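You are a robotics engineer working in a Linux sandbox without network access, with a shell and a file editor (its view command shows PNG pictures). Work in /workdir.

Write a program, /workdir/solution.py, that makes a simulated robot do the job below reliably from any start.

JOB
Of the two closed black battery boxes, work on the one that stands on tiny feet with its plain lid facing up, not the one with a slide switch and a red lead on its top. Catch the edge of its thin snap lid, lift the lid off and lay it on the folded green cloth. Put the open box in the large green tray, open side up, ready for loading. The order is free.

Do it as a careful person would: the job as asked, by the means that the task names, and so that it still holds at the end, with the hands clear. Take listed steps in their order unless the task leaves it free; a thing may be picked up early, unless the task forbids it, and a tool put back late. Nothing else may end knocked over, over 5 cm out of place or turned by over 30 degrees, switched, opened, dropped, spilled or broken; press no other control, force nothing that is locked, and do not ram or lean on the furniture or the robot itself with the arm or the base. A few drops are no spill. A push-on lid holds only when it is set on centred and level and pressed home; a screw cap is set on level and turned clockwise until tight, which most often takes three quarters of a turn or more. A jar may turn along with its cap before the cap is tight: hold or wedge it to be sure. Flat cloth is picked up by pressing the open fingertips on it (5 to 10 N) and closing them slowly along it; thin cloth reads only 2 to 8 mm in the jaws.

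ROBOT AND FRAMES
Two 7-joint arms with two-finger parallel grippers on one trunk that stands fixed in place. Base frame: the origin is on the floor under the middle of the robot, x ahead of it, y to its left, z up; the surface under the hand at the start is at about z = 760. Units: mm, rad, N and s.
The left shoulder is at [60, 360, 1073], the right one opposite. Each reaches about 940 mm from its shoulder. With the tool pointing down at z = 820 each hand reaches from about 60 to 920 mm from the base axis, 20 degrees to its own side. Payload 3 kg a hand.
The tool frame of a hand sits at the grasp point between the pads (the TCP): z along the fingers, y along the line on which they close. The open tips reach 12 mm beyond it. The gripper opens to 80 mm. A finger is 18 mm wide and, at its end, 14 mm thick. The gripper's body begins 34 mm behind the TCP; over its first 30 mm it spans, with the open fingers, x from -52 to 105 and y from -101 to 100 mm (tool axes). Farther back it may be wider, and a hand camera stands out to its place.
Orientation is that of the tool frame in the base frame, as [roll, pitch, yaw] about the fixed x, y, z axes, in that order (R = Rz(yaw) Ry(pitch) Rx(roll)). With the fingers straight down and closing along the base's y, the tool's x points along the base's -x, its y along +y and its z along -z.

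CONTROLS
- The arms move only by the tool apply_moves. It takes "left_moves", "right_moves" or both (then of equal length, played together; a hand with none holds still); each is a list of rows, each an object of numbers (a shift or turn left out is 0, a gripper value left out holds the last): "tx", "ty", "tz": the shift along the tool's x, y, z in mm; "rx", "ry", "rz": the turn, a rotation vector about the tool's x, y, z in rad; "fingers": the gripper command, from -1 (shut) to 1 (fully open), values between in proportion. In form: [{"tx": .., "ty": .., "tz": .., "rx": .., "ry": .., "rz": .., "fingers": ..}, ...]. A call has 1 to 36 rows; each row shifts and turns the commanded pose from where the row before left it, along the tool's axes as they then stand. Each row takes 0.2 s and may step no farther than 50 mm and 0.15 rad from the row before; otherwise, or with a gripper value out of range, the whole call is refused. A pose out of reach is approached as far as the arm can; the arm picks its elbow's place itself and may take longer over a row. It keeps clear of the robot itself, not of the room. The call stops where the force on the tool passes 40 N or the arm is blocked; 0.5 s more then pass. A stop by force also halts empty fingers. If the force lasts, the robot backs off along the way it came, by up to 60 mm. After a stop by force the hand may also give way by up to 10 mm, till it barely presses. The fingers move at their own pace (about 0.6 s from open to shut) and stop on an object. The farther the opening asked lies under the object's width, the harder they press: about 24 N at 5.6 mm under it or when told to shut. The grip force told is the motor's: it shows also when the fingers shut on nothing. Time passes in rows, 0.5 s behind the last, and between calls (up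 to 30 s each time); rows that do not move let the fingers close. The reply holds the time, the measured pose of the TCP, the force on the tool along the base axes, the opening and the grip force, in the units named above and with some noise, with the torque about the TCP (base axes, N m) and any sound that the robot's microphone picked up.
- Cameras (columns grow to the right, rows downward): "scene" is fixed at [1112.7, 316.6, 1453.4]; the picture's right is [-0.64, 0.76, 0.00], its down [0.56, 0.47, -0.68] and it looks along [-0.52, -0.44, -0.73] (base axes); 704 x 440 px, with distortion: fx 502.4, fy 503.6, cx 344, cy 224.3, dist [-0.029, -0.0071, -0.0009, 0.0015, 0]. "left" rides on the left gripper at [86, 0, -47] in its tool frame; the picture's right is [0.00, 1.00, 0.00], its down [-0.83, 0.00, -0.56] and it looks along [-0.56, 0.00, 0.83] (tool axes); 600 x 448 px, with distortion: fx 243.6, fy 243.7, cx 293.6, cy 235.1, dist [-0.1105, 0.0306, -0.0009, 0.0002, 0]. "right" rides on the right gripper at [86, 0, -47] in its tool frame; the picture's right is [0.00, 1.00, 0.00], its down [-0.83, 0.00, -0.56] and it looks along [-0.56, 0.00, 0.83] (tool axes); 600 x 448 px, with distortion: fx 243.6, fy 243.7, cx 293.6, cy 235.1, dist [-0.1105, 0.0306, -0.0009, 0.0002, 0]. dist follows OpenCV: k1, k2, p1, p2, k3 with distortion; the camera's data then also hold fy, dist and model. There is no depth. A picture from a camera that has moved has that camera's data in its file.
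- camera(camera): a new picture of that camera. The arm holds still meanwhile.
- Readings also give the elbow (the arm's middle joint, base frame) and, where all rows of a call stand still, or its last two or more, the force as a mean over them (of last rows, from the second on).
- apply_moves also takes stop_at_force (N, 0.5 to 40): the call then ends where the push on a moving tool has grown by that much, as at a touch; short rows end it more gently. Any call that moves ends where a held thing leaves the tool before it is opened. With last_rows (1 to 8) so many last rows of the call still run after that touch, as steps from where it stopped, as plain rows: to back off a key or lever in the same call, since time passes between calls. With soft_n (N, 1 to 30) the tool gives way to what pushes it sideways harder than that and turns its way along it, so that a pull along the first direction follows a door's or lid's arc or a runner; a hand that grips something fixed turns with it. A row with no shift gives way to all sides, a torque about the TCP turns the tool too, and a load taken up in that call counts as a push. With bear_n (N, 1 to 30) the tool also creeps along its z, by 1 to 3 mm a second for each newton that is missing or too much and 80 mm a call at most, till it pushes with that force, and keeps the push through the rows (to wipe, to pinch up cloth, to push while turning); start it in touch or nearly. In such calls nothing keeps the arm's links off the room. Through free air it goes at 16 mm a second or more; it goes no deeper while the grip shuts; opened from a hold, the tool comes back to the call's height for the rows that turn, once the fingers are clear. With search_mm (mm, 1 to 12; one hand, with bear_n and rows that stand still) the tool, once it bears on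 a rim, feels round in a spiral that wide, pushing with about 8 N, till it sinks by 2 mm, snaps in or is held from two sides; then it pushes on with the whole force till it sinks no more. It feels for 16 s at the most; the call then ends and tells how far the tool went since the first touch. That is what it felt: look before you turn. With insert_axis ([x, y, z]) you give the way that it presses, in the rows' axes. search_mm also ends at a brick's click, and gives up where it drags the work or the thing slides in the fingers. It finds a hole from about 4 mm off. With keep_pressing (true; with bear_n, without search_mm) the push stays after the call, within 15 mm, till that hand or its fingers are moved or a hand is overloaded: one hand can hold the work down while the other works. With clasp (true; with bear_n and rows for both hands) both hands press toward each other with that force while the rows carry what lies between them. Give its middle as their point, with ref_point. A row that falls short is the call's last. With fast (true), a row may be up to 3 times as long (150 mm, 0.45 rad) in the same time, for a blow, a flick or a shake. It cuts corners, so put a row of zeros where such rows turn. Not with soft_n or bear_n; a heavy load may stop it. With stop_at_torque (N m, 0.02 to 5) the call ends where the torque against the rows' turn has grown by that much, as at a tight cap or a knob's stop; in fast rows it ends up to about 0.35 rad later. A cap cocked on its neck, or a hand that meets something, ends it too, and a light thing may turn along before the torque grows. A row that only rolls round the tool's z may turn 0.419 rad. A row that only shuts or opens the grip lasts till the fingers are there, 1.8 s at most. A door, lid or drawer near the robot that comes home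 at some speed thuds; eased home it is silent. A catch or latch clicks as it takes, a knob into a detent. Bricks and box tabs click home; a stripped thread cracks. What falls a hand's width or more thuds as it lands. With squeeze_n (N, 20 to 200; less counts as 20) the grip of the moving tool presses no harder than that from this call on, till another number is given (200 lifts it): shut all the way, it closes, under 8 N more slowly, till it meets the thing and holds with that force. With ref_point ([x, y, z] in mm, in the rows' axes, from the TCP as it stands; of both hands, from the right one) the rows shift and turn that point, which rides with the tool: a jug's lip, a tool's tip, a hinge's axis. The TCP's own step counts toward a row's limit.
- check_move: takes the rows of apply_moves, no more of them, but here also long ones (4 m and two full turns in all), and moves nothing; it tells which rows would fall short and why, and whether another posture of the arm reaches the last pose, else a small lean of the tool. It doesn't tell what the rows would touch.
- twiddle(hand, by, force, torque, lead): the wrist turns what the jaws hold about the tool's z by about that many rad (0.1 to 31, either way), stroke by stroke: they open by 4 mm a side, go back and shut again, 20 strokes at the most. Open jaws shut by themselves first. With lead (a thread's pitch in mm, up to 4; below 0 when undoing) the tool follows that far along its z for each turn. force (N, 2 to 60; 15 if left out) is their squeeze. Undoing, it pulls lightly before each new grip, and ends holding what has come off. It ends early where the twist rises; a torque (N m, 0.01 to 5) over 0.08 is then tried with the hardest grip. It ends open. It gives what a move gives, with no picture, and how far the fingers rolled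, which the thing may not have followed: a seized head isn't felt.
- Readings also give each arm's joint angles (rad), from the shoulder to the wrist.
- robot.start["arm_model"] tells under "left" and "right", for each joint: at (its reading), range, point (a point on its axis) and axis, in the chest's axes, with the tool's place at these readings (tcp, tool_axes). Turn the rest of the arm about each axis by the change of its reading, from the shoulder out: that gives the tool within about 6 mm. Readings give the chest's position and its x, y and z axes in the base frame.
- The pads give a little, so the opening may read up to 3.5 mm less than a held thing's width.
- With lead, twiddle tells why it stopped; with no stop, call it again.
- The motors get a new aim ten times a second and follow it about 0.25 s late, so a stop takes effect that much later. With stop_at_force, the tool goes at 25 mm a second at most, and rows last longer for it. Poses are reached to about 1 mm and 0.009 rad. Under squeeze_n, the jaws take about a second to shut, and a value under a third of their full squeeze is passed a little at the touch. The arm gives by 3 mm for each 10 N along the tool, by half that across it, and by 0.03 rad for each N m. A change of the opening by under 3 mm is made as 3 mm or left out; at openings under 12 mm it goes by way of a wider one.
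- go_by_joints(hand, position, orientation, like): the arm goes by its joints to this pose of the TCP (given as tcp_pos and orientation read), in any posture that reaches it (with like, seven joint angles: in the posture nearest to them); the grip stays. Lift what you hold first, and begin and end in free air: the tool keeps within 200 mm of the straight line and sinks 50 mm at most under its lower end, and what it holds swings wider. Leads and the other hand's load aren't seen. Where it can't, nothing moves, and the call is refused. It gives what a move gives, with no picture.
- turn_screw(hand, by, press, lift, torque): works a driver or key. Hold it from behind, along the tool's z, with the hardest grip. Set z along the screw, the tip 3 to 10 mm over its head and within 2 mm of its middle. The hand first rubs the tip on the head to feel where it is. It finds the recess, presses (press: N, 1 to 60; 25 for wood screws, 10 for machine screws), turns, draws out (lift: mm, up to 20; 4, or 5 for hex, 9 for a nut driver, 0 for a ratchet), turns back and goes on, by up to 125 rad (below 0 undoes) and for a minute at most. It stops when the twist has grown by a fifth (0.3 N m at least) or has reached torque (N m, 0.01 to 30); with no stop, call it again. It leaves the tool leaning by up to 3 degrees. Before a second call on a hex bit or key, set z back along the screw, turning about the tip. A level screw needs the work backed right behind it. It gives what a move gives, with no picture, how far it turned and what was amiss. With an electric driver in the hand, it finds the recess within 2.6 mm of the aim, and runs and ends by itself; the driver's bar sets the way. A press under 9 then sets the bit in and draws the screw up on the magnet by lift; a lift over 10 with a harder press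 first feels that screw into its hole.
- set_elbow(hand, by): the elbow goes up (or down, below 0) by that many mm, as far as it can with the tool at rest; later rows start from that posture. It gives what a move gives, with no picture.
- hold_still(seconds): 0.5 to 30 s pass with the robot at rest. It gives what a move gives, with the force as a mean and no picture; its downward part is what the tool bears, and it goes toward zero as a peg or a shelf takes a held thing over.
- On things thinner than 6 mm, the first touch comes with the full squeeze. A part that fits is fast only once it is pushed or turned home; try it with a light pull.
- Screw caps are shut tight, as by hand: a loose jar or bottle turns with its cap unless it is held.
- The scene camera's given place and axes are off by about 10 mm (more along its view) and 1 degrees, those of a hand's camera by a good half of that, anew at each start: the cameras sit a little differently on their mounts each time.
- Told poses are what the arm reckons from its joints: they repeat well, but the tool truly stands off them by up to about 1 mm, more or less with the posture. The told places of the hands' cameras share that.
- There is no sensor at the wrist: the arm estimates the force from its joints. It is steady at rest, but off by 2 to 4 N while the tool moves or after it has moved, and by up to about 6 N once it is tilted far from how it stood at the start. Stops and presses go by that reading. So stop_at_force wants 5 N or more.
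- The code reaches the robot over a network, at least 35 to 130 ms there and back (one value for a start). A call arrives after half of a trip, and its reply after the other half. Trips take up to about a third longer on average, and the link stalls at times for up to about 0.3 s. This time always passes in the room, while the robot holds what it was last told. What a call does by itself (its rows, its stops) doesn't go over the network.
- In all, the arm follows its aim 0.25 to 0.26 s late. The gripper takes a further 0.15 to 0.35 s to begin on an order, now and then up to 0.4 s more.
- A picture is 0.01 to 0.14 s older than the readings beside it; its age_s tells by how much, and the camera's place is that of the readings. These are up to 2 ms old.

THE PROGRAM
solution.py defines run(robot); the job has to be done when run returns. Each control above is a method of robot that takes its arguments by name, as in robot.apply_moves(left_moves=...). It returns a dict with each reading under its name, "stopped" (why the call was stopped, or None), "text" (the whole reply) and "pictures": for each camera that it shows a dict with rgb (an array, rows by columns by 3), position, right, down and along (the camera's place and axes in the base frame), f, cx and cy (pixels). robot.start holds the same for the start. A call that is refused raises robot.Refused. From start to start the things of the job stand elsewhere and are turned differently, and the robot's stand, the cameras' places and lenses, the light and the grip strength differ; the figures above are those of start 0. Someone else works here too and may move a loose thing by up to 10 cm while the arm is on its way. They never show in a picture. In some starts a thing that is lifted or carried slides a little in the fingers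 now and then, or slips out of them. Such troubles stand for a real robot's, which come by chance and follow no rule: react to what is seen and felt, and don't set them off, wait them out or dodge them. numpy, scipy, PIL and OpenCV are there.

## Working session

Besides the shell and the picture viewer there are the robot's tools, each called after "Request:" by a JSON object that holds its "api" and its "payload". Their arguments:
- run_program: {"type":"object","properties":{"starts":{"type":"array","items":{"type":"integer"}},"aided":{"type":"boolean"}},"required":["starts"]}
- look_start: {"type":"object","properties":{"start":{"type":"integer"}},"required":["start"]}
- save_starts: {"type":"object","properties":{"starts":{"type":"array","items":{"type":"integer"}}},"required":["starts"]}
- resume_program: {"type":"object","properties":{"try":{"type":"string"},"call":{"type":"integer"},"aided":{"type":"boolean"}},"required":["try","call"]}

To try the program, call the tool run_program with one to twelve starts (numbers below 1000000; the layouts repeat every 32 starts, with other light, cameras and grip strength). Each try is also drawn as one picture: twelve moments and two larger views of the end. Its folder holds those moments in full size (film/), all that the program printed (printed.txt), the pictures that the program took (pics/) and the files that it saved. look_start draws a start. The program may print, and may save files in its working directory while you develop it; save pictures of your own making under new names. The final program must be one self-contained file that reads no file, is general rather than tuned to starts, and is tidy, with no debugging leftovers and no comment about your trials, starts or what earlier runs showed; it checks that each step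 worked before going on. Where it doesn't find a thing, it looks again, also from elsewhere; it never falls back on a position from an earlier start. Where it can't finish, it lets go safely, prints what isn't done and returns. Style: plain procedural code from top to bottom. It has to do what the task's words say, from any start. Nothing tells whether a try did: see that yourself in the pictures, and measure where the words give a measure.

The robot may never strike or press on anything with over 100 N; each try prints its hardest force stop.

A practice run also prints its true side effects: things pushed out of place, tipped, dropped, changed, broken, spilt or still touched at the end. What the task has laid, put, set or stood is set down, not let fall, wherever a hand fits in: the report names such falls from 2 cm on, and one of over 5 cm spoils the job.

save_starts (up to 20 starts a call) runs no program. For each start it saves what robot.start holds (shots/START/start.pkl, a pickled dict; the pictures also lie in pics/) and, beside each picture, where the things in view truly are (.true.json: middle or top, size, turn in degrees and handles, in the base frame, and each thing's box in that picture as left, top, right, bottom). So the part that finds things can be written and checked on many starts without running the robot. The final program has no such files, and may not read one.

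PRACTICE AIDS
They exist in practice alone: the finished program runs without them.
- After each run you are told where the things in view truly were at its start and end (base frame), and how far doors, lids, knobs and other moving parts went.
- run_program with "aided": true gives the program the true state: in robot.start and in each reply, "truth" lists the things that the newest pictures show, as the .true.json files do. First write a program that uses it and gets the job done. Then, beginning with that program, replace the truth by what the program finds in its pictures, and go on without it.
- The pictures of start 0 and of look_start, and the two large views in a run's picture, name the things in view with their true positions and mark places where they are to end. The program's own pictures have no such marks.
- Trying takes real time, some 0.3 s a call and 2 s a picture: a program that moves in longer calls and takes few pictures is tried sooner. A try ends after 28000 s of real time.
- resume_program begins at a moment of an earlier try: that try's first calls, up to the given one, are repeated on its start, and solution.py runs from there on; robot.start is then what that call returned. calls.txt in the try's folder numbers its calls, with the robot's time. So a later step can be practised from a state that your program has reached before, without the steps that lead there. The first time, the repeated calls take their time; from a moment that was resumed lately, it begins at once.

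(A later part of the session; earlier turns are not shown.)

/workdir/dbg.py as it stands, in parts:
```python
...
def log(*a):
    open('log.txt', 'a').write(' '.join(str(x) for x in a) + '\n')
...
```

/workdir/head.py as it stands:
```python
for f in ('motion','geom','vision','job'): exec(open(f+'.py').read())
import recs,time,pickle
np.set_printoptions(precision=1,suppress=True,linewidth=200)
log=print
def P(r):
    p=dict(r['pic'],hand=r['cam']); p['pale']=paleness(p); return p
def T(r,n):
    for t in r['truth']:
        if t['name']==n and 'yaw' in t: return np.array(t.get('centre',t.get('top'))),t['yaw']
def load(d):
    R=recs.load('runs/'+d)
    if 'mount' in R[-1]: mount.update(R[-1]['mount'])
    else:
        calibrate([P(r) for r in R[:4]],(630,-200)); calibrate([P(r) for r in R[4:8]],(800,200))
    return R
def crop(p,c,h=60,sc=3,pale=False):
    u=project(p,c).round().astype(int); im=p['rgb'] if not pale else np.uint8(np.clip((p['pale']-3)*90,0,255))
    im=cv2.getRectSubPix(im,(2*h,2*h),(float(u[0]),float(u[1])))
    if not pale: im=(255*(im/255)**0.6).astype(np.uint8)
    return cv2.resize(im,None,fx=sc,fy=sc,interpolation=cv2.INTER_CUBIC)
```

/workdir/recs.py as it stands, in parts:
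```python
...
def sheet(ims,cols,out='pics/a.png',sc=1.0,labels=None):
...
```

Request:
{"api": "run_program", "payload": {"starts": [9,10,11,12,13,14,15,16,17,20], "aided": true}}

```text
start 9: the program ran to its end; ended at 131 s after 80 calls; force stops 0; side effects: none; picture: runs/014_start9/film.png
truly, at the start (base frame, mm): footed battery box middle [864.0, 173.0, 770.0], turned -94.0 degrees; folded cleaning cloth middle [689.0, -334.0, 770.0], turned -67.0 degrees; kit tray top [648.0, -88.0, 763.0], turned -154.0 degrees; purple nine volt battery middle [747.0, 266.0, 769.0], turned -89.0 degrees; alkaline battery middle [748.0, 289.0, 768.0], turned 3.0 degrees; red battery lead middle [765.0, 202.0, 771.0]; alkaline battery middle [748.0, 303.0, 768.0], turned 3.0 degrees; black battery lead middle [767.0, 204.0, 770.0]; barrel plug middle [750.0, 153.0, 766.0], turned 110.0 degrees; kit tray middle [648.0, -88.0, 775.0], turned -154.0 degrees; red jumper wire middle [715.0, 362.0, 762.0]; flat battery box middle [789.0, 227.0, 771.0], turned 86.0 degrees; flat battery box lid middle [789.0, 227.0, 762.0], turned 86.0 degrees; red jumper wire middle [729.0, 364.0, 762.0]; nine volt holder middle [784.0, 175.0, 771.0], turned -99.0 degrees; flat box plug middle [779.0, 144.0, 763.0], turned -121.0 degrees
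truly, at the end (base frame, mm): footed battery box middle [650.0, -90.0, 771.0], turned -120.0 degrees; folded cleaning cloth middle [689.0, -334.0, 770.0], turned -67.0 degrees; kit tray top [648.0, -88.0, 763.0], turned -154.0 degrees; propeller middle [558.0, -516.0, 804.0], turned to 0.0 degrees (shut 0.0, open 360.0); motor module middle [550.0, -510.0, 780.0], turned -90.0 degrees; lamp module middle [650.0, -510.0, 775.0], turned -90.0 degrees; alkaline battery middle [748.0, 303.0, 768.0], turned 3.0 degrees; alkaline battery middle [748.0, 289.0, 768.0], turned 3.0 degrees; purple nine volt battery middle [747.0, 266.0, 769.0], turned -89.0 degrees; footed battery box lid middle [690.0, -331.0, 781.0], turned -120.0 degrees; voltmeter module middle [750.0, -510.0, 771.0], turned -90.0 degrees; red battery lead middle [765.0, 202.0, 771.0]; black battery lead middle [767.0, 204.0, 770.0]; microphone board middle [797.0, 300.0, 766.0], turned -90.0 degrees; barrel plug middle [750.0, 153.0, 766.0], turned 108.0 degrees; flat battery box middle [789.0, 227.0, 771.0], turned 86.0 degrees
truly, parts that move: red button cap slides from 0 (shut) to 0 (open) mm: -0 at the start, -0 to -0 on the way, -0 at the end; green button cap slides from 0 (shut) to 0 (open) mm: -0 at the start, -0 to -0 on the way, -0 at the end; propeller turns from 0 (shut) to 360 (open) degrees: 0 at the start, 0 to 0 on the way, 0 at the end; yellow button cap slides from 0 (shut) to 0 (open) mm: -0 at the start, -0 to -0 on the way, -0 at the end; flat battery box switch slides from -3 (shut) to 0 (open) mm: -0 at the start, -0 to -0 on the way, -0 at the end; blue button cap slides from 0 (shut) to 0 (open) mm: -0 at the start, -0 to -0 on the way, -0 at the end; white button cap slides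 from 0 (shut) to 0 (open) mm: -0 at the start, -0 to -0 on the way, -0 at the end
Done: the open box stands in the tray and its lid lies on the cloth.

start 10: the program ran to its end; ended at 127 s after 77 calls; force stops 0; side effects: none; picture: runs/014_start10/film.png
truly, at the start (base frame, mm): footed battery box middle [864.0, 123.0, 770.0], turned -94.0 degrees; folded cleaning cloth middle [690.0, -407.0, 770.0], turned -75.0 degrees; kit tray top [674.0, -194.0, 762.0], turned -5.0 degrees; kit tray middle [674.0, -194.0, 774.0], turned -5.0 degrees; propeller middle [558.0, -566.0, 804.0], turned to 0.0 degrees (shut 0.0, open 360.0); motor module middle [550.0, -560.0, 780.0], turned -90.0 degrees; purple nine volt battery middle [747.0, 216.0, 769.0], turned -89.0 degrees; alkaline battery middle [748.0, 239.0, 768.0], turned 3.0 degrees; red jumper wire middle [715.0, 312.0, 762.0]; alkaline battery middle [748.0, 253.0, 768.0], turned 3.0 degrees; red battery lead middle [765.0, 152.0, 771.0]; barrel plug middle [750.0, 103.0, 766.0], turned 123.0 degrees; black battery lead middle [767.0, 154.0, 770.0]; lamp module middle [650.0, -560.0, 775.0], turned -90.0 degrees; red jumper wire middle [729.0, 314.0, 762.0]; black jumper wire middle [720.0, 353.0, 762.0]
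truly, at the end (base frame, mm): footed battery box middle [673.0, -195.0, 771.0], turned -117.0 degrees; folded cleaning cloth middle [690.0, -407.0, 770.0], turned -75.0 degrees; kit tray top [674.0, -194.0, 762.0], turned -5.0 degrees; propeller middle [558.0, -566.0, 804.0], turned to 0.0 degrees (shut 0.0, open 360.0); motor module middle [550.0, -560.0, 780.0], turned -90.0 degrees; lamp module middle [650.0, -560.0, 775.0], turned -90.0 degrees; footed battery box lid middle [687.0, -405.0, 781.0], turned -117.0 degrees; purple nine volt battery middle [747.0, 216.0, 769.0], turned -89.0 degrees; voltmeter module middle [750.0, -560.0, 771.0], turned -90.0 degrees; red battery lead middle [765.0, 152.0, 771.0]; black battery lead middle [767.0, 154.0, 770.0]; digit display middle [826.0, 234.0, 767.0], turned -89.0 degrees; flat battery box middle [789.0, 177.0, 771.0], turned 86.0 degrees; gas sensor middle [820.0, 202.0, 769.0], turned -92.0 degrees; barrel plug middle [750.0, 103.0, 766.0], turned 170.0 degrees; nine volt holder middle [784.0, 125.0, 771.0], turned -99.0 degrees
truly, parts that move: propeller turns from 0 (shut) to 360 (open) degrees: 0 at the start, 0 to 0 on the way, 0 at the end; red button cap slides from 0 (shut) to 0 (open) mm: -0 at the start, -0 to -0 on the way, -0 at the end; green button cap slides from 0 (shut) to 0 (open) mm: -0 at the start, -0 to -0 on the way, -0 at the end; blue button cap slides from 0 (shut) to 0 (open) mm: -0 at the start, -0 to -0 on the way, -0 at the end; yellow button cap slides from 0 (shut) to 0 (open) mm: -0 at the start, -0 to -0 on the way, -0 at the end; flat battery box switch slides from -3 (shut) to 0 (open) mm: -0 at the start, -0 to -0 on the way, -0 at the end; white button cap slides from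 0 (shut) to 0 (open) mm: -0 at the start, -0 to -0 on the way, -0 at the end
Done: the open box stands in the tray and its lid lies on the cloth.

start 11: the program ran to its end; ended at 316 s after 232 calls; force stops 0; side effects: box a tipped; picture: runs/014_start11/film.png
truly, at the start (base frame, mm): footed battery box middle [864.0, 123.0, 770.0], turned -94.0 degrees; folded cleaning cloth middle [695.0, -375.0, 770.0], turned -60.0 degrees; kit tray top [667.0, -133.0, 762.0], turned -36.0 degrees; red jumper pin middle [702.0, 277.0, 763.0], turned 162.0 degrees; purple nine volt battery middle [747.0, 216.0, 769.0], turned -89.0 degrees; alkaline battery middle [748.0, 239.0, 768.0], turned 3.0 degrees; alkaline battery middle [748.0, 253.0, 768.0], turned 3.0 degrees; red battery lead middle [765.0, 152.0, 771.0]; black battery lead middle [767.0, 154.0, 770.0]; barrel plug middle [750.0, 103.0, 766.0], turned 123.0 degrees; red jumper wire middle [715.0, 312.0, 762.0]; black jumper pin middle [730.0, 310.0, 763.0], turned -73.0 degrees; red jumper wire middle [729.0, 314.0, 762.0]; orange jumper pin middle [737.0, 306.0, 763.0], turned -91.0 degrees; flat battery box lid middle [789.0, 178.0, 762.0], turned 86.0 degrees; flat battery box middle [789.0, 178.0, 771.0], turned 86.0 degrees
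truly, at the end (base frame, mm): footed battery box middle [668.0, -133.0, 779.0], turned -116.0 degrees; folded cleaning cloth middle [695.0, -375.0, 770.0], turned -60.0 degrees; kit tray top [669.0, -134.0, 762.0], turned -36.0 degrees; propeller middle [558.0, -566.0, 804.0], turned to 0.0 degrees (shut 0.0, open 360.0); motor module middle [550.0, -560.0, 780.0], turned -90.0 degrees; lamp module middle [650.0, -560.0, 775.0], turned -90.0 degrees; red jumper pin middle [702.0, 277.0, 763.0], turned 162.0 degrees; red jumper wire middle [715.0, 312.0, 762.0]; black jumper pin middle [730.0, 310.0, 763.0], turned -73.0 degrees; red jumper wire middle [729.0, 314.0, 762.0]; orange jumper pin middle [737.0, 306.0, 763.0], turned -91.0 degrees; alkaline battery middle [748.0, 253.0, 768.0], turned 3.0 degrees; alkaline battery middle [748.0, 239.0, 768.0], turned 3.0 degrees; purple nine volt battery middle [747.0, 216.0, 769.0], turned -89.0 degrees; voltmeter module middle [750.0, -560.0, 771.0], turned -90.0 degrees; microphone board middle [797.0, 251.0, 766.0], turned -90.0 degrees
truly, parts that move: red button cap slides from 0 (shut) to 0 (open) mm: -0 at the start, -0 to -0 on the way, -0 at the end; propeller turns from 0 (shut) to 360 (open) degrees: 0 at the start, 0 to 0 on the way, 0 at the end; yellow button cap slides from 0 (shut) to 0 (open) mm: -0 at the start, -0 to -0 on the way, -0 at the end; flat battery box switch slides from -3 (shut) to 0 (open) mm: -0 at the start, -0 to -0 on the way, -0 at the end; green button cap slides from 0 (shut) to 0 (open) mm: -0 at the start, -0 to -0 on the way, -0 at the end; blue button cap slides from 0 (shut) to 0 (open) mm: -0 at the start, -0 to -0 on the way, -0 at the end; white button cap slides from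 0 (shut) to 0 (open) mm: -0 at the start, -0 to -0 on the way, -0 at the end
Not done: too many tries

start 12: the program ran to its end; ended at 116 s after 75 calls; force stops 0; side effects: none; picture: runs/014_start12/film.png
truly, at the start (base frame, mm): footed battery box middle [814.0, 123.0, 770.0], turned -94.0 degrees; folded cleaning cloth middle [643.0, -370.0, 770.0], turned 65.0 degrees; kit tray top [625.0, -153.0, 762.0], turned -6.0 degrees; pliers middle [643.0, 758.0, 768.0], turned -85.0 degrees; kit tray middle [625.0, -153.0, 774.0], turned -6.0 degrees; black probe lead middle [699.0, 590.0, 766.0]; red probe lead middle [699.0, 529.0, 766.0]; cross screwdriver middle [670.0, 960.0, 775.0], turned -82.0 degrees; black probe middle [782.0, 622.0, 765.0], turned -90.0 degrees; practice board middle [770.0, 880.0, 762.0], turned -90.0 degrees; propeller middle [508.0, -566.0, 804.0], turned to 0.0 degrees (shut 0.0, open 360.0); motor module middle [500.0, -560.0, 780.0], turned -90.0 degrees; red probe middle [782.0, 498.0, 765.0], turned -90.0 degrees; red button cap middle [823.0, -273.0, 773.0], slid to -0.0 (shut 0.0, open 0.0); lamp module middle [600.0, -560.0, 775.0], turned -90.0 degrees; green button cap middle [831.0, -293.0, 773.0], slid to -0.0 (shut 0.0, open 0.0)
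truly, at the end (base frame, mm): footed battery box middle [629.0, -154.0, 771.0], turned -114.0 degrees; folded cleaning cloth middle [643.0, -370.0, 770.0], turned 65.0 degrees; kit tray top [625.0, -153.0, 762.0], turned -6.0 degrees; propeller middle [508.0, -566.0, 804.0], turned to 0.0 degrees (shut 0.0, open 360.0); motor module middle [500.0, -560.0, 780.0], turned -90.0 degrees; lamp module middle [600.0, -560.0, 775.0], turned -90.0 degrees; red jumper wire middle [665.0, 312.0, 762.0]; black jumper wire middle [670.0, 353.0, 762.0]; red jumper wire middle [679.0, 314.0, 762.0]; orange jumper wire middle [686.0, 354.0, 762.0]; green jumper wire middle [692.0, 358.0, 762.0]; white jumper wire middle [698.0, 353.0, 762.0]; alkaline battery middle [698.0, 253.0, 768.0], turned 3.0 degrees; blue jumper wire middle [705.0, 358.0, 762.0]; yellow jumper wire middle [711.0, 348.0, 762.0]; alkaline battery middle [698.0, 239.0, 768.0], turned 3.0 degrees
truly, parts that move: propeller turns from 0 (shut) to 360 (open) degrees: 0 at the start, 0 to 0 on the way, 0 at the end; red button cap slides from 0 (shut) to 0 (open) mm: -0 at the start, -0 to -0 on the way, -0 at the end; green button cap slides from 0 (shut) to 0 (open) mm: -0 at the start, -0 to -0 on the way, -0 at the end; blue button cap slides from 0 (shut) to 0 (open) mm: -0 at the start, -0 to -0 on the way, -0 at the end; white button cap slides from 0 (shut) to 0 (open) mm: -0 at the start, -0 to -0 on the way, -0 at the end; yellow button cap slides from 0 (shut) to 0 (open) mm: -0 at the start, -0 to -0 on the way, -0 at the end; flat battery box switch slides from -3 (shut) to 0 (open) mm: -0 at the start, -0 to -0 on the way, -0 at the end
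Done: the open box stands in the tray and its lid lies on the cloth.

start 13: the program ran to its end; ended at 218 s after 146 calls; force stops 0; side effects: none; picture: runs/014_start13/film.png
truly, at the start (base frame, mm): footed battery box middle [864.0, 173.0, 770.0], turned -94.0 degrees; folded cleaning cloth middle [663.0, -333.0, 770.0], turned 63.0 degrees; kit tray top [633.0, -90.0, 763.0], turned -90.0 degrees; red jumper wire middle [715.0, 362.0, 762.0]; black jumper wire middle [720.0, 403.0, 762.0]; red jumper wire middle [729.0, 364.0, 762.0]; kit tray middle [633.0, -90.0, 775.0], turned -90.0 degrees; alkaline battery middle [748.0, 303.0, 768.0], turned 3.0 degrees; orange jumper wire middle [736.0, 404.0, 762.0]; alkaline battery middle [748.0, 289.0, 768.0], turned 3.0 degrees; purple nine volt battery middle [747.0, 266.0, 769.0], turned -89.0 degrees; green jumper wire middle [742.0, 408.0, 762.0]; white jumper wire middle [748.0, 404.0, 762.0]; blue jumper wire middle [755.0, 408.0, 762.0]; yellow jumper wire middle [761.0, 399.0, 762.0]; microphone board middle [797.0, 301.0, 766.0], turned -90.0 degrees
truly, at the end (base frame, mm): footed battery box middle [630.0, -92.0, 771.0], turned -115.0 degrees; folded cleaning cloth middle [663.0, -333.0, 770.0], turned 63.0 degrees; kit tray top [633.0, -91.0, 763.0], turned -90.0 degrees; propeller middle [558.0, -516.0, 804.0], turned to 0.0 degrees (shut 0.0, open 360.0); motor module middle [550.0, -510.0, 780.0], turned -90.0 degrees; lamp module middle [650.0, -510.0, 775.0], turned -90.0 degrees; red jumper wire middle [715.0, 362.0, 762.0]; red jumper pin middle [700.0, 422.0, 763.0], turned 106.0 degrees; black jumper pin middle [730.0, 360.0, 763.0], turned -73.0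 degrees; red jumper wire middle [729.0, 364.0, 762.0]; black jumper wire middle [720.0, 403.0, 762.0]; orange jumper pin middle [737.0, 356.0, 763.0], turned -91.0 degrees; alkaline battery middle [748.0, 303.0, 768.0], turned 3.0 degrees; green jumper pin middle [742.0, 362.0, 763.0], turned -82.0 degrees; alkaline battery middle [748.0, 289.0, 768.0], turned 3.0 degrees; black jumper pin middle [713.0, 447.0, 763.0], turned 99.0 degrees
truly, parts that move: red button cap slides from 0 (shut) to 0 (open) mm: -0 at the start, -0 to -0 on the way, -0 at the end; green button cap slides from 0 (shut) to 0 (open) mm: -0 at the start, -0 to -0 on the way, -0 at the end; blue button cap slides from 0 (shut) to 0 (open) mm: -0 at the start, -0 to -0 on the way, -0 at the end; propeller turns from 0 (shut) to 360 (open) degrees: 0 at the start, 0 to 0 on the way, 0 at the end; yellow button cap slides from 0 (shut) to 0 (open) mm: -0 at the start, -0 to -0 on the way, -0 at the end; flat battery box switch slides from -3 (shut) to 0 (open) mm: -0 at the start, -0 to -0 on the way, -0 at the end; white button cap slides from 0 (shut) to 0 (open) mm: -0 at the start, -0 to -0 on the way, -0 at the end
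Not done: the lid was not found

start 14: the program ran to its end; ended at 127 s after 86 calls; force stops 0; side effects: none; picture: runs/014_start14/film.png
truly, at the start (base frame, mm): footed battery box middle [814.0, 123.0, 770.0], turned -94.0 degrees; folded cleaning cloth middle [657.0, -409.0, 770.0], turned -64.0 degrees; kit tray top [616.0, -150.0, 763.0], turned -81.0 degrees; kit tray middle [616.0, -150.0, 775.0], turned -81.0 degrees; red jumper wire middle [665.0, 312.0, 762.0]; alkaline battery middle [698.0, 253.0, 768.0], turned 3.0 degrees; alkaline battery middle [698.0, 239.0, 768.0], turned 3.0 degrees; purple nine volt battery middle [697.0, 216.0, 769.0], turned -89.0 degrees; red jumper wire middle [679.0, 314.0, 762.0]; black jumper wire middle [670.0, 353.0, 762.0]; orange jumper wire middle [686.0, 354.0, 762.0]; green jumper wire middle [692.0, 358.0, 762.0]; white jumper wire middle [698.0, 353.0, 762.0]; yellow jumper wire middle [711.0, 348.0, 762.0]; blue jumper wire middle [705.0, 358.0, 762.0]; red battery lead middle [715.0, 152.0, 771.0]
truly, at the end (base frame, mm): footed battery box middle [620.0, -151.0, 771.0], turned -119.0 degrees; folded cleaning cloth middle [657.0, -409.0, 770.0], turned -64.0 degrees; kit tray top [616.0, -151.0, 763.0], turned -81.0 degrees; propeller middle [508.0, -566.0, 804.0], turned to 0.0 degrees (shut 0.0, open 360.0); motor module middle [500.0, -560.0, 780.0], turned -90.0 degrees; lamp module middle [600.0, -560.0, 775.0], turned -90.0 degrees; footed battery box lid middle [658.0, -407.0, 781.0], turned -119.0 degrees; alkaline battery middle [698.0, 253.0, 768.0], turned 3.0 degrees; alkaline battery middle [698.0, 239.0, 768.0], turned 3.0 degrees; purple nine volt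 battery middle [697.0, 216.0, 769.0], turned -89.0 degrees; voltmeter module middle [700.0, -560.0, 771.0], turned -90.0 degrees; microphone board middle [747.0, 251.0, 766.0], turned -90.0 degrees; line sensor middle [782.0, 318.0, 765.0], turned -83.0 degrees; red battery lead middle [715.0, 152.0, 771.0]; black battery lead middle [717.0, 154.0, 770.0]; digit display middle [777.0, 251.0, 767.0], turned -93.0 degrees
truly, parts that move: red button cap slides from 0 (shut) to 0 (open) mm: -0 at the start, -0 to -0 on the way, -0 at the end; green button cap slides from 0 (shut) to 0 (open) mm: -0 at the start, -0 to -0 on the way, -0 at the end; blue button cap slides from 0 (shut) to 0 (open) mm: -0 at the start, -0 to -0 on the way, -0 at the end; propeller turns from 0 (shut) to 360 (open) degrees: 0 at the start, 0 to 0 on the way, 0 at the end; yellow button cap slides from 0 (shut) to 0 (open) mm: -0 at the start, -0 to -0 on the way, -0 at the end; flat battery box switch slides from -3 (shut) to 0 (open) mm: -0 at the start, -0 to -0 on the way, -0 at the end; white button cap slides from 0 (shut) to 0 (open) mm: -0 at the start, -0 to -0 on the way, -0 at the end
Done: the open box stands in the tray and its lid lies on the cloth.

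start 15: the program ran to its end; ended at 213 s after 151 calls; force stops 0; side effects: none; picture: runs/014_start15/film.png
truly, at the start (base frame, mm): footed battery box middle [864.0, 173.0, 770.0], turned -94.0 degrees; folded cleaning cloth middle [631.0, -341.0, 770.0], turned 1.0 degrees; kit tray top [648.0, -85.0, 762.0], turned 154.0 degrees; purple nine volt battery middle [747.0, 266.0, 769.0], turned -89.0 degrees; alkaline battery middle [748.0, 289.0, 768.0], turned 3.0 degrees; alkaline battery middle [748.0, 303.0, 768.0], turned 3.0 degrees; red battery lead middle [765.0, 202.0, 771.0]; black battery lead middle [767.0, 204.0, 770.0]; barrel plug middle [750.0, 153.0, 766.0], turned 123.0 degrees; red jumper wire middle [715.0, 362.0, 762.0]; kit tray middle [648.0, -85.0, 774.0], turned 154.0 degrees; red jumper wire middle [729.0, 364.0, 762.0]; flat battery box lid middle [789.0, 227.0, 762.0], turned 86.0 degrees; flat battery box middle [789.0, 227.0, 771.0], turned 86.0 degrees; nine volt holder middle [784.0, 175.0, 771.0], turned -99.0 degrees; flat box plug middle [779.0, 144.0, 763.0], turned -121.0 degrees
truly, at the end (base frame, mm): footed battery box middle [646.0, -90.0, 771.0], turned -116.0 degrees; folded cleaning cloth middle [631.0, -341.0, 770.0], turned 1.0 degrees; kit tray top [649.0, -85.0, 762.0], turned 154.0 degrees; propeller middle [558.0, -516.0, 804.0], turned to 0.0 degrees (shut 0.0, open 360.0); motor module middle [550.0, -510.0, 780.0], turned -90.0 degrees; lamp module middle [650.0, -510.0, 775.0], turned -90.0 degrees; red jumper wire middle [715.0, 362.0, 762.0]; footed battery box lid middle [628.0, -338.0, 781.0], turned -117.0 degrees; red jumper wire middle [729.0, 364.0, 762.0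]; alkaline battery middle [748.0, 303.0, 768.0], turned 3.0 degrees; alkaline battery middle [748.0, 289.0, 768.0], turned 3.0 degrees; purple nine volt battery middle [747.0, 266.0, 769.0], turned -89.0 degrees; yellow jumper wire middle [761.0, 398.0, 762.0]; voltmeter module middle [750.0, -510.0, 771.0], turned -90.0 degrees; red battery lead middle [765.0, 202.0, 771.0]; black battery lead middle [767.0, 204.0, 770.0]
truly, parts that move: red button cap slides from 0 (shut) to 0 (open) mm: -0 at the start, -0 to -0 on the way, -0 at the end; green button cap slides from 0 (shut) to 0 (open) mm: -0 at the start, -0 to -0 on the way, -0 at the end; propeller turns from 0 (shut) to 360 (open) degrees: 0 at the start, 0 to 0 on the way, 0 at the end; yellow button cap slides from 0 (shut) to 0 (open) mm: -0 at the start, -0 to -0 on the way, -0 at the end; flat battery box switch slides from -3 (shut) to 0 (open) mm: -0 at the start, -0 to -0 on the way, -0 at the end; blue button cap slides from 0 (shut) to 0 (open) mm: -0 at the start, -0 to -0 on the way, -0 at the end; white button cap slides from 0 (shut) to 0 (open) mm: -0 at the start, -0 to -0 on the way, -0 at the end
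Done: the open box stands in the tray and its lid lies on the cloth.

start 16: the program ran to its end; ended at 461 s after 313 calls; force stops 0; side effects: footed battery box was let fall 2 cm into its place; picture: runs/014_start16/film.png
truly, at the start (base frame, mm): footed battery box middle [814.0, 123.0, 770.0], turned -94.0 degrees; folded cleaning cloth middle [666.0, -308.0, 770.0], turned 16.0 degrees; kit tray top [655.0, -101.0, 763.0], turned 179.0 degrees; kit tray middle [655.0, -101.0, 775.0], turned 179.0 degrees; red jumper pin middle [652.0, 277.0, 763.0], turned 162.0 degrees; red jumper wire middle [665.0, 312.0, 762.0]; alkaline battery middle [698.0, 253.0, 768.0], turned 3.0 degrees; red jumper pin middle [666.0, 251.0, 763.0], turned -80.0 degrees; red jumper wire middle [679.0, 314.0, 762.0]; alkaline battery middle [698.0, 239.0, 768.0], turned 3.0 degrees; purple nine volt battery middle [697.0, 216.0, 769.0], turned -89.0 degrees; black jumper wire middle [670.0, 353.0, 762.0]; orange jumper wire middle [686.0, 354.0, 762.0]; green jumper wire middle [692.0, 358.0, 762.0]; white jumper wire middle [698.0, 353.0, 762.0]; yellow jumper wire middle [711.0, 348.0, 762.0]
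truly, at the end (base frame, mm): footed battery box middle [671.0, -86.0, 771.0], turned -114.0 degrees; folded cleaning cloth middle [666.0, -308.0, 770.0], turned 16.0 degrees; kit tray top [677.0, -85.0, 763.0], turned 179.0 degrees; propeller middle [508.0, -566.0, 804.0], turned to 0.0 degrees (shut 0.0, open 360.0); motor module middle [500.0, -560.0, 780.0], turned -90.0 degrees; lamp module middle [600.0, -560.0, 775.0], turned -90.0 degrees; voltmeter module middle [700.0, -560.0, 771.0], turned -90.0 degrees; line sensor middle [782.0, 318.0, 765.0], turned -83.0 degrees; red battery lead middle [715.0, 152.0, 771.0]; black battery lead middle [717.0, 154.0, 770.0]; digit display middle [777.0, 251.0, 767.0], turned -93.0 degrees; digit display middle [776.0, 234.0, 767.0], turned -89.0 degrees; traffic light board middle [782.0, 281.0, 767.0], turned -78.0 degrees; gas sensor middle [770.0, 202.0, 769.0], turned -92.0 degrees; flat battery box middle [740.0, 178.0, 771.0], turned 86.0 degrees; sealed buzzer middle [811.0, 255.0, 767.0], turned -63.0 degrees
truly, parts that move: red button cap slides from 0 (shut) to 0 (open) mm: -0 at the start, -0 to -0 on the way, -0 at the end; green button cap slides from 0 (shut) to 0 (open) mm: -0 at the start, -0 to -0 on the way, -0 at the end; blue button cap slides from 0 (shut) to 0 (open) mm: -0 at the start, -0 to -0 on the way, -0 at the end; propeller turns from 0 (shut) to 360 (open) degrees: 0 at the start, 0 to 0 on the way, 0 at the end; white button cap slides from 0 (shut) to 0 (open) mm: -0 at the start, -0 to -0 on the way, -0 at the end; yellow button cap slides from 0 (shut) to 0 (open) mm: -0 at the start, -0 to -0 on the way, -0 at the end; flat battery box switch slides from -3 (shut) to 0 (open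) mm: -0 at the start, -0 to -0 on the way, -0 at the end; gas sensor trimmer turns from -120 (shut) to 120 (open) degrees: -0 at the start, -0 to -0 on the way, -0 at the end
Not done: too many tries

start 17: the program ran to its end; ended at 123 s after 77 calls; force stops 0; side effects: none; picture: runs/014_start17/film.png
truly, at the start (base frame, mm): footed battery box middle [814.0, 123.0, 770.0], turned -94.0 degrees; folded cleaning cloth middle [645.0, -388.0, 770.0], turned 121.0 degrees; kit tray top [654.0, -141.0, 762.0], turned 24.0 degrees; kit tray middle [654.0, -141.0, 774.0], turned 24.0 degrees; purple nine volt battery middle [697.0, 216.0, 769.0], turned -89.0 degrees; alkaline battery middle [698.0, 239.0, 768.0], turned 3.0 degrees; alkaline battery middle [698.0, 253.0, 768.0], turned 3.0 degrees; red button cap middle [823.0, -273.0, 773.0], slid to -0.0 (shut 0.0, open 0.0); red jumper wire middle [665.0, 312.0, 762.0]; red battery lead middle [715.0, 152.0, 771.0]; green button cap middle [831.0, -293.0, 773.0], slid to -0.0 (shut 0.0, open 0.0); black battery lead middle [717.0, 154.0, 770.0]; red jumper wire middle [679.0, 314.0, 762.0]; propeller middle [508.0, -566.0, 804.0], turned to 0.0 degrees (shut 0.0, open 360.0); barrel plug middle [700.0, 103.0, 766.0], turned 123.0 degrees; black jumper wire middle [670.0, 353.0, 762.0]
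truly, at the end (base frame, mm): footed battery box middle [655.0, -142.0, 771.0], turned -121.0 degrees; folded cleaning cloth middle [645.0, -388.0, 770.0], turned 121.0 degrees; kit tray top [654.0, -141.0, 762.0], turned 24.0 degrees; propeller middle [508.0, -566.0, 804.0], turned to 0.0 degrees (shut 0.0, open 360.0); motor module middle [500.0, -560.0, 780.0], turned -90.0 degrees; lamp module middle [600.0, -560.0, 775.0], turned -90.0 degrees; footed battery box lid middle [639.0, -384.0, 781.0], turned -120.0 degrees; alkaline battery middle [698.0, 253.0, 768.0], turned 3.0 degrees; alkaline battery middle [698.0, 239.0, 768.0], turned 3.0 degrees; purple nine volt battery middle [697.0, 216.0, 769.0], turned -89.0 degrees; voltmeter module middle [700.0, -560.0, 771.0], turned -90.0 degrees; microphone board middle [747.0, 251.0, 766.0], turned -90.0 degrees; line sensor middle [782.0, 318.0, 765.0], turned -83.0 degrees; red battery lead middle [715.0, 152.0, 771.0]; black battery lead middle [717.0, 154.0, 770.0]; digit display middle [777.0, 251.0, 767.0], turned -93.0 degrees
truly, parts that move: red button cap slides from 0 (shut) to 0 (open) mm: -0 at the start, -0 to -0 on the way, -0 at the end; green button cap slides from 0 (shut) to 0 (open) mm: -0 at the start, -0 to -0 on the way, -0 at the end; propeller turns from 0 (shut) to 360 (open) degrees: 0 at the start, 0 to 0 on the way, 0 at the end; blue button cap slides from 0 (shut) to 0 (open) mm: -0 at the start, -0 to -0 on the way, -0 at the end; white button cap slides from 0 (shut) to 0 (open) mm: -0 at the start, -0 to -0 on the way, -0 at the end; yellow button cap slides from 0 (shut) to 0 (open) mm: -0 at the start, -0 to -0 on the way, -0 at the end; flat battery box switch slides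 from -3 (shut) to 0 (open) mm: -0 at the start, -0 to -0 on the way, -0 at the end
Done: the open box stands in the tray and its lid lies on the cloth.

start 20: the program ran to its end; ended at 419 s after 314 calls; force stops 0; side effects: none; picture: runs/014_start20/film.png
truly, at the start (base frame, mm): footed battery box middle [864.0, 73.0, 770.0], turned -94.0 degrees; folded cleaning cloth middle [638.0, -422.0, 770.0], turned -83.0 degrees; kit tray top [699.0, -209.0, 762.0], turned -171.0 degrees; red jumper pin middle [702.0, 227.0, 763.0], turned 162.0 degrees; purple nine volt battery middle [747.0, 166.0, 769.0], turned -89.0 degrees; alkaline battery middle [748.0, 189.0, 768.0], turned 3.0 degrees; alkaline battery middle [748.0, 203.0, 768.0], turned 3.0 degrees; red battery lead middle [765.0, 102.0, 771.0]; red jumper wire middle [715.0, 262.0, 762.0]; kit tray middle [699.0, -209.0, 774.0], turned -171.0 degrees; black battery lead middle [767.0, 104.0, 770.0]; red jumper wire middle [729.0, 264.0, 762.0]; barrel plug middle [750.0, 53.0, 766.0], turned 123.0 degrees; flat battery box lid middle [789.0, 127.0, 762.0], turned 86.0 degrees; flat battery box middle [789.0, 127.0, 771.0], turned 86.0 degrees; black jumper wire middle [720.0, 303.0, 762.0]
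truly, at the end (base frame, mm): footed battery box middle [682.0, -221.0, 771.0], turned -93.0 degrees; folded cleaning cloth middle [638.0, -422.0, 770.0], turned -83.0 degrees; kit tray top [708.0, -209.0, 762.0], turned -172.0 degrees; propeller middle [558.0, -616.0, 804.0], turned to 0.0 degrees (shut 0.0, open 360.0); motor module middle [550.0, -610.0, 780.0], turned -90.0 degrees; lamp module middle [650.0, -610.0, 775.0], turned -90.0 degrees; alkaline battery middle [748.0, 203.0, 768.0], turned 3.0 degrees; alkaline battery middle [748.0, 189.0, 768.0], turned 3.0 degrees; red probe lead middle [749.0, 479.0, 766.0]; purple nine volt battery middle [747.0, 166.0, 769.0], turned -89.0 degrees; voltmeter module middle [750.0, -610.0, 771.0], turned -90.0 degrees; microphone board middle [797.0, 200.0, 766.0], turned -90.0 degrees; black probe lead middle [749.0, 540.0, 766.0]; line sensor middle [832.0, 268.0, 765.0], turned -83.0 degrees; red probe middle [832.0, 448.0, 765.0], turned -90.0 degrees; digit display middle [827.0, 201.0, 767.0], turned -93.0 degrees
truly, parts that move: red button cap slides from 0 (shut) to 0 (open) mm: -0 at the start, -0 to -0 on the way, -0 at the end; propeller turns from 0 (shut) to 360 (open) degrees: 0 at the start, 0 to 0 on the way, 0 at the end; yellow button cap slides from 0 (shut) to 0 (open) mm: -0 at the start, -0 to -0 on the way, -0 at the end; flat battery box switch slides from -3 (shut) to 0 (open) mm: -0 at the start, -0 to -0 on the way, -0 at the end; green button cap slides from 0 (shut) to 0 (open) mm: -0 at the start, -0 to -0 on the way, -0 at the end; blue button cap slides from 0 (shut) to 0 (open) mm: -0 at the start, -0 to -0 on the way, -0 at the end; white button cap slides from 0 (shut) to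 0 (open) mm: -0 at the start, -0 to -0 on the way, -0 at the end
Not done: too many tries
```

```bash
cd /workdir && cat > brief.sh <<'E'
#!/bin/bash
# key lines of a run dir: ./brief.sh 014_start11 [first] [last]
grep -E 'thing (closed|open|lid)|  hover|pinch|lift |PRINT|heard|left the tool|force|block|PIC.*(hover|carry)|^  [a-z]' runs/$1/log.txt | grep -v 'thing other' | sed -E 's/^([0-9]+ [lr] [a-z_\/]+) [0-9.]+ (\[[^]]*\]) \[[^]]*\] \[[^]]*\]/\1 \2/; s/the force on the tool changed by as much as/TOUCH/; s/, /,/g; s/ +/ /g' | cut -c1-130 | sed -n "${2:-1},${3:-40}p"
E
for s in 11 13 16 20; do echo == $s; ./brief.sh 014_start$s 2 30; done
```

```text
== 11
 thing closed [865.7 123.5 777.4] [-4.1 -0. -0.3] 0.99 0.02 0.03
23 PIC 10 l move_box/hover ('box',[864,123,770],-94,0) ('box lid',[864,123,779],-94,0)
 hover [865.4 123.2 777.4] [-4.2 -0. -0.3] 0.9
29 l move_box/carry [658.9,-127.5,822.6] g 32.5 heard: pop
30 PIC 11 l move_box/carry ('box',[667,-132,814],-120,1) ('box lid',[667,-132,824],-120,1)
32 l move_box/lower [658.8,-128.0,779.2] g 32.5 TOUCH 
33 l move_box/let_go/fingers [658.9,-128.0,779.2] g 42.5 heard: snap
 thing closed [ 667.3 -131.4 779.9] [150. -0.1 -1.4] 0.99 0.02 0.03
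43 PIC 15 r lift_lid/hover ('box',[667,-132,771],-120,0) ('box lid',[667,-132,780],-120,0)
 hover [ 667. -131.2 780. ] [150.2 -0.1 -1.4] 0.98
45 r lift_lid [667.8,-131.6,793.1] g 15.0 TOUCH 
 pinch 792.7 2.2 1.8 32.0 
 lift 7 32.5 -7.0 32.0
 pinch 792.7 2.2 2.2 32.0 
 lift 7 32.0 -4.5 32.0
 pinch 792.7 2.4 2.4 32.0 
 lift 7 32.0 -4.5 32.0
 pinch 792.7 2.7 2.8 32.0 
 lift 7 32.0 -6.5 31.9
87 r lift_lid [668.0,-130.8,795.3] g 31.9 TOUCH 
 pinch 792.7 3.0 2.9 32.0 
 lift 7 32.0 -5.5 32.0
 thing closed [ 668.1 -130.2 779.4] [149.9 0.2 -1.2] 1.0 0.02 0.03
108 PIC 29 r lift_lid/hover ('box',[668,-131,771],-120,0) ('box lid',[668,-131,780],-120,0)
 hover [ 668.2 -130.3 779.5] [150. 0.3 -1.2] 0.98
110 r lift_lid [668.2,-130.4,792.9] g 15.0 TOUCH 
116 r lift_lid/fingers [667.9,-129.8,791.1] g 31.7 heard: pop
 pinch 792.9 2.1 1.8 31.7 heard: pop
 lift 7 32.5 -0.5 31.7
== 13
 thing closed [862.9 174.9 776.8] [176.2 -0.1 0.1] 0.96 0.02 0.03
23 PIC 10 l move_box/hover ('box',[864,173,770],-94,0) ('box lid',[864,173,779],-94,0)
 hover [862.5 174.1 776.8] [176.1 -0.1 0.1] 0.93
29 l move_box/carry [623.5,-85.3,822.4] g 32.6 heard: pop
30 PIC 11 l move_box/carry ('box',[633,-91,815],-120,1) ('box lid',[633,-91,824],-120,1)
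33 l move_box/let_go/fingers [623.7,-85.3,777.7] g 42.6 heard: snap
 thing closed [633. -91.3 779.6] [149.5 0.4 -0.6] 0.99 0.02 0.03
43 PIC 15 r lift_lid/hover ('box',[633,-91,771],-120,0) ('box lid',[633,-91,781],-120,1)
 hover [633.3 -91.3 779.7] [149.7 0.4 -0.6] 0.97
45 r lift_lid [633.8,-90.6,794.3] g 15.0 TOUCH 
52 r lift_lid/fingers [633.8,-91.1,791.8] g 32.0 heard: pop
 pinch 794.0 2.2 2.2 32.0 heard: pop
 lift 7 33.0 -5.0 32.0
57 r lift_lid/fingers [632.7,-91.1,792.6] g 41.9 heard: snap
61 r lift_lid/fingers [633.0,-91.2,792.3] g 31.8 heard: pop
 pinch 794.0 2.2 1.7 31.8 heard: pop
 lift 7 34.5 0.5 31.8
 lift 26 34.5 0.5 31.8
67 r lay_lid/carry [647.8,-255.0,817.4] g 0.0 the held thing left the tool; the commanded 
 thing open [629.9 -91.9 779. ] [154.8 -0.9 -2.2] 0.98 0.1 0.3
 thing closed [ 643. -226.2 785.2] [149.6 -3. -2.3] 0.91 0.03 0.04
 thing closed [ 642.4 -226.5 785.6] [150. -4.6 -8.4] 0.89 0.04 0.04
 thing open [629.9 -91.8 779.1] [154.7 -0.9 -1.6] 0.96 0.11 0.31
 thing closed [ 642.8 -225.7 785.5] [149.5 -3.1 -2.2] 0.89 0.03 0.04
 thing closed [ 642.4 -226.2 785.5] [149.9 -3.9 -6.9] 0.88 0.03 0.04
 thing open [629.9 -91.4 780.2] [154.4 0.2 2.3] 0.73 0.11 0.32
 thing open [630. -92. 779.5] [154.6 -1.4 -1.6] 0.95 0.11 0.29
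 thing closed [ 643. -225.7 785.8] [149.4 -3.3 -3.1] 0.88 0.03 0.04
 thing closed [ 642.5 -226.3 785.5] [149.9 -4.2 -7.6] 0.85 0.04 0.05
== 16
 thing closed [812.8 122.2 777.2] [175.7 -0.2 0.9] 0.98 0.03 0.03
31 PIC 14 l move_box/hover ('box',[814,123,770],-94,0) ('box lid',[814,123,779],-94,0)
 hover [812. 122.2 777.2] [176. -0.2 0.9] 0.96
35 l move_box [801.4,122.7,818.6] g 0.0 the held thing left the tool; the commanded 
 thing closed [816. 120. 776.6] [177.6 0.3 1. ] 0.93 0.03 0.03
43 PIC 17 l move_box/hover ('box',[817,121,770],-92,0) ('box lid',[817,121,779],-92,0)
 hover [815.1 119.9 776.6] [177.5 0.3 1. ] 1.0
49 l move_box/carry [645.8,-98.7,822.8] g 32.7 heard: pop
50 PIC 18 l move_box/carry ('box',[655,-104,812],-120,6) ('box lid',[656,-104,825],-120,1)
52 l move_box/lower [646.0,-98.9,783.0] g 32.7 TOUCH 
 thing closed [ 661.4 -114.1 779.4] [140. 2.3 -3.2] 0.63 0.03 0.03
63 PIC 22 r lift_lid/hover ('box',[661,-108,771],-114,1) ('box lid',[663,-115,781],-130,1)
 hover [ 661.6 -114.6 779.4] [140.1 2.3 -3.2] 0.62
65 r lift_lid [661.9,-114.4,792.9] g 15.0 TOUCH 
 pinch 792.6 2.0 3.5 1.6 
 pinch 792.6 3.1 2.9 0.1 
 pinch 792.6 2.6 2.6 0.0 
 pinch 792.6 3.0 2.2 0.0 
 pinch 792.6 2.9 6.6 0.0 
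 thing lid [ 672. -124.2 763.6] [160.5 -3.1 0.9] 0.98 0.04 0.03
 thing lid [ 672.2 -124.2 763.3] [160.4 -3.7 1.2] 0.96 0.05 0.03
 thing lid [ 672.7 -124.5 764.2] [160.5 0.4 -4.2] 0.84 0.05 0.04
 thing open [737.3 -90.3 783.8] [153.7 11.2 -7.6] 0.82 0.12 0.21
140 PIC 31 r move_box/hover ('box',[738,-90,779],-117,14) ('box lid',[672,-123,763],71,179)
 hover [737.3 -90. 783.8] [153. 11.2 -7.6] 0.72
146 PIC 32 r move_box/carry ('box',[670,-87,815],-120,25) ('box lid',[673,-123,763],71,179)
148 r move_box/lower [671.2,-86.9,790.7] g 32.5 TOUCH 
149 r move_box/lower [671.3,-86.8,790.7] g 32.5 TOUCH 
 thing open [666.8 -84.3 776.3] [158.8 -1.9 -4.6] 0.91 0.16 0.28
== 20
 thing closed [864.3 73.4 776.9] [175.8 0.1 -0.3] 0.97 0.03 0.03
24 PIC 10 l move_box/hover ('box',[864,73,770],-94,0) ('box lid',[864,73,779],-94,0)
 hover [863.8 73. 776.9] [175.8 0.1 -0.3] 0.98
30 l move_box/carry [688.0,-203.3,822.7] g 32.5 heard: pop
31 PIC 11 l move_box/carry ('box',[697,-208,815],-120,0) ('box lid',[697,-208,825],-121,0)
34 l move_box/let_go/fingers [688.4,-203.5,777.1] g 42.5 heard: snap
 thing closed [ 696.7 -208.4 778.5] [149.6 -0.1 -1. ] 1.0 0.03 0.03
44 PIC 15 r lift_lid/hover ('box',[698,-208,771],-120,0) ('box lid',[698,-209,780],-120,0)
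 hover [ 696.9 -207.9 778.6] [149.8 -0. -1. ] 1.0
46 r lift_lid [697.1,-207.6,792.5] g 15.0 TOUCH 
53 r lift_lid/fingers [697.0,-207.5,790.6] g 31.8 heard: pop
 pinch 792.4 2.0 1.8 31.8 heard: pop
 lift 7 33.0 0.0 31.8
57 r lift_lid [696.9,-207.4,817.1] g 21.8 the held thing left the tool; the commanded 
 lift 26 33.0 0.5 21.8
 pinch 792.4 2.4 2.6 32.2 
 lift 7 34.5 -3.5 32.2
 pinch 792.4 2.1 2.0 32.2 
 lift 7 33.5 -4.0 32.2
 pinch 792.4 2.6 1.7 32.0 
 lift 7 38.0 -4.0 32.0
 pinch 792.4 2.1 1.6 31.8 
 lift 7 41.5 -14.0 31.8
 thing lid [ 694.2 -187.9 760.9] [171.9 -3.1 -3.5] 0.86 0.04 0.05
 thing open [ 674.5 -220. 777.8] [172. -0.3 -1.2] 0.85 0.11 0.28
 thing lid [ 694.3 -188.2 760.9] [172.2 -2.7 -5.6] 0.9 0.04 0.05
 thing open [ 675.2 -219.7 777.1] [172.6 -2.6 0.5] 0.73 0.11 0.3
126 PIC 33 r pick_lid/hover ('box',[676,-220,771],-98,0) ('box lid',[695,-188,763],-98,0)
 hover [ 694.2 -187.4 760.9] [171.8 -2.7 -5.6] 0.91
```

```bash
cd /workdir && ./brief.sh 014_start11 31 50; echo; ./brief.sh 014_start15 2 45;  echo; grep -E '^(1[23][0-9]) ' runs/014_start20/log.txt | cut -c1-140 | sed -n 7,14p; python3 - <<'E'
exec(open('head.py').read())
ims=[];L=[]
for d,ks in (('014_start11',(30,31,32,33,34)),('014_start13',(20,21,22,25)),('014_start16',(18,19,22)),):
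    R=recs.load('runs/'+d)
    for k in ks: ims.append(R[k]['pic']['rgb'][20:400,90:510]); L.append(f"{d[4:]} {k} {R[k]['who']}")
recs.sheet(ims,4,sc=0.85,labels=L)
E
```

```text
120 r lift_lid [668.0,-130.3,812.5] g 0.0 the held thing left the tool; the commanded 
 lift 26 32.5 0.0 0.0
122 r lift_lid [668.5,-130.3,794.0] g 0.0 TOUCH heard: snap
 pinch 792.9 2.4 2.5 17.9 
 pinch 792.9 2.4 2.4 17.8 
 pinch 792.9 2.6 2.6 17.8 
 pinch 792.9 3.0 2.9 17.9 
 thing closed [ 669.7 -127.3 776.8] [150.2 0.2 1.8] 0.64 0.04 0.09
166 PIC 36 r lift_lid/hover ('box',[668,-133,779],-116,89) ('box lid',[674,-124,778],-120,89)
 hover [ 667.3 -123.7 776.8] [149.8 0.2 1.8] 0.39
 thing closed [ 674.8 -130.3 776.7] [149.9 1.1 4.6] 0.61 0.04 0.1
174 PIC 40 r lift_lid/hover ('box',[668,-133,779],-116,89) ('box lid',[674,-124,778],-120,89)
 hover [ 679.2 -130.2 776.7] [150.1 1.1 4.6] 0.39
 thing closed [ 674.2 -130. 776.8] [150. 0.9 4.9] 0.62 0.04 0.09
182 PIC 44 r lift_lid/hover ('box',[668,-133,779],-116,89) ('box lid',[674,-124,778],-120,89)
 hover [ 679.4 -130.3 776.8] [149.9 0.9 4.8] 0.38
 thing closed [ 674.3 -130. 777. ] [150. 1.3 4.5] 0.62 0.04 0.09
190 PIC 48 r lift_lid/hover ('box',[668,-133,779],-116,89) ('box lid',[674,-124,778],-120,89)
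 hover [ 678.8 -129.7 777. ] [150. 1.3 4.5] 0.42
 thing closed [ 674.3 -130.1 776.7] [149.9 1.2 4.8] 0.62 0.03 0.09

 thing closed [863.4 172.2 777.5] [175.7 -0.4 0. ] 0.98 0.02 0.03
23 PIC 10 l move_box/hover ('box',[864,173,770],-94,0) ('box lid',[864,173,779],-94,0)
 hover [862.6 172.2 777.5] [175.5 -0.4 0. ] 0.93
29 l move_box/carry [638.5,-81.3,821.5] g 32.7 heard: pop
30 PIC 11 l move_box/carry ('box',[648,-87,813],-119,1) ('box lid',[648,-87,822],-120,1)
32 l move_box/lower [638.9,-81.9,779.3] g 32.7 TOUCH 
33 l move_box/let_go/fingers [639.0,-81.9,779.3] g 42.7 heard: snap
 thing closed [648.6 -88.9 779.4] [150.5 0.3 -1.6] 0.99 0.02 0.03
43 PIC 15 r lift_lid/hover ('box',[648,-88,771],-119,0) ('box lid',[648,-88,780],-119,0)
 hover [649.3 -88.8 779.5] [150.6 0.3 -1.6] 0.98
45 r lift_lid [649.9,-88.0,793.8] g 15.1 TOUCH 
 pinch 793.6 2.8 2.9 32.4 
 lift 7 33.5 -4.5 32.4
 pinch 793.6 1.9 2.2 32.4 
 lift 7 34.5 -6.0 32.4
 pinch 793.6 1.6 1.5 32.1 
 lift 7 33.5 -4.5 32.1
 pinch 793.6 1.4 1.4 32.1 
 lift 7 33.5 -4.5 32.1
 pinch 793.6 1.2 1.2 31.9 
 lift 7 32.5 -5.0 31.9
 thing closed [647.4 -90.8 779.5] [153.8 -0. -1.1] 1.0 0.02 0.04
118 PIC 29 r lift_lid/hover ('box',[647,-90,771],-116,0) ('box lid',[647,-90,780],-116,0)
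 hover [647.7 -90.8 779.6] [153.8 0. -1.1] 0.98
120 r lift_lid [647.9,-90.6,793.8] g 15.1 TOUCH 
126 r lift_lid/fingers [648.2,-91.2,791.9] g 32.1 heard: pop
 pinch 793.8 2.2 1.9 32.1 heard: pop
 lift 7 33.0 0.5 32.1
 lift 26 33.0 0.5 32.1
133 PIC 33 r lay_lid/carry ('box',[646,-90,771],-116,0) ('box lid',[628,-338,806],-117,2)
135 r lay_lid/lower [629.8,-338.6,793.1] g 32.1 TOUCH 
 thing open [646.7 -91.4 778.9] [154.2 -0.8 -2.6] 0.92 0.08 0.28
 thing lid [ 628.5 -338.9 781.4] [152.8 -0.6 -2.1] 1.0 0.04 0.05
PRINT Done: the open box stands in the tray and its lid lies on the cloth.

126 PIC 33 r pick_lid/hover ('box', [676, -220, 771], -98, 0) ('box lid', [695, -188, 763], -98, 0)
127 r pick_lid 183.4 [694.4, -187.2, 808.4] [3.14, -0.003, 2.999] [-0.4, -0.9, 0.0] g 42.8 
128 r pick_lid/lower 185.1 [694.9, -187.1, 790.7] [3.14, -0.002, 2.999] [0.4, -0.8, 0.6] g 42.8  the force on the tool changed by as much as
129 r pick_lid/lower 186.3 [695.0, -187.0, 790.6] [3.141, -0.002, 2.999] [-0.3, -1.3, 0.7] g 42.8  the force on the tool changed by as much 
130 r pick_lid/lower 187.6 [694.9, -187.3, 790.6] [3.141, -0.002, 2.999] [-1.4, -0.9, -0.5] g 42.8  the force on the tool changed by as much
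131 r pick_lid/let_go/fingers 188.3 [694.9, -187.3, 790.7] [3.14, -0.002, 2.999] [-1.3, -1.0, -0.5] g 42.8 
132 r pick_lid/let_go/rise 189.9 [694.2, -187.4, 834.9] [3.14, -0.002, 2.999] [0.5, -0.2, -0.9] g 42.8 
133 r seek/inspect/travel 191.4 [707.5, -274.7, 874.5] [3.14, -0.173, 3.14] [-1.2, 0.2, -0.3] g 42.8 
```

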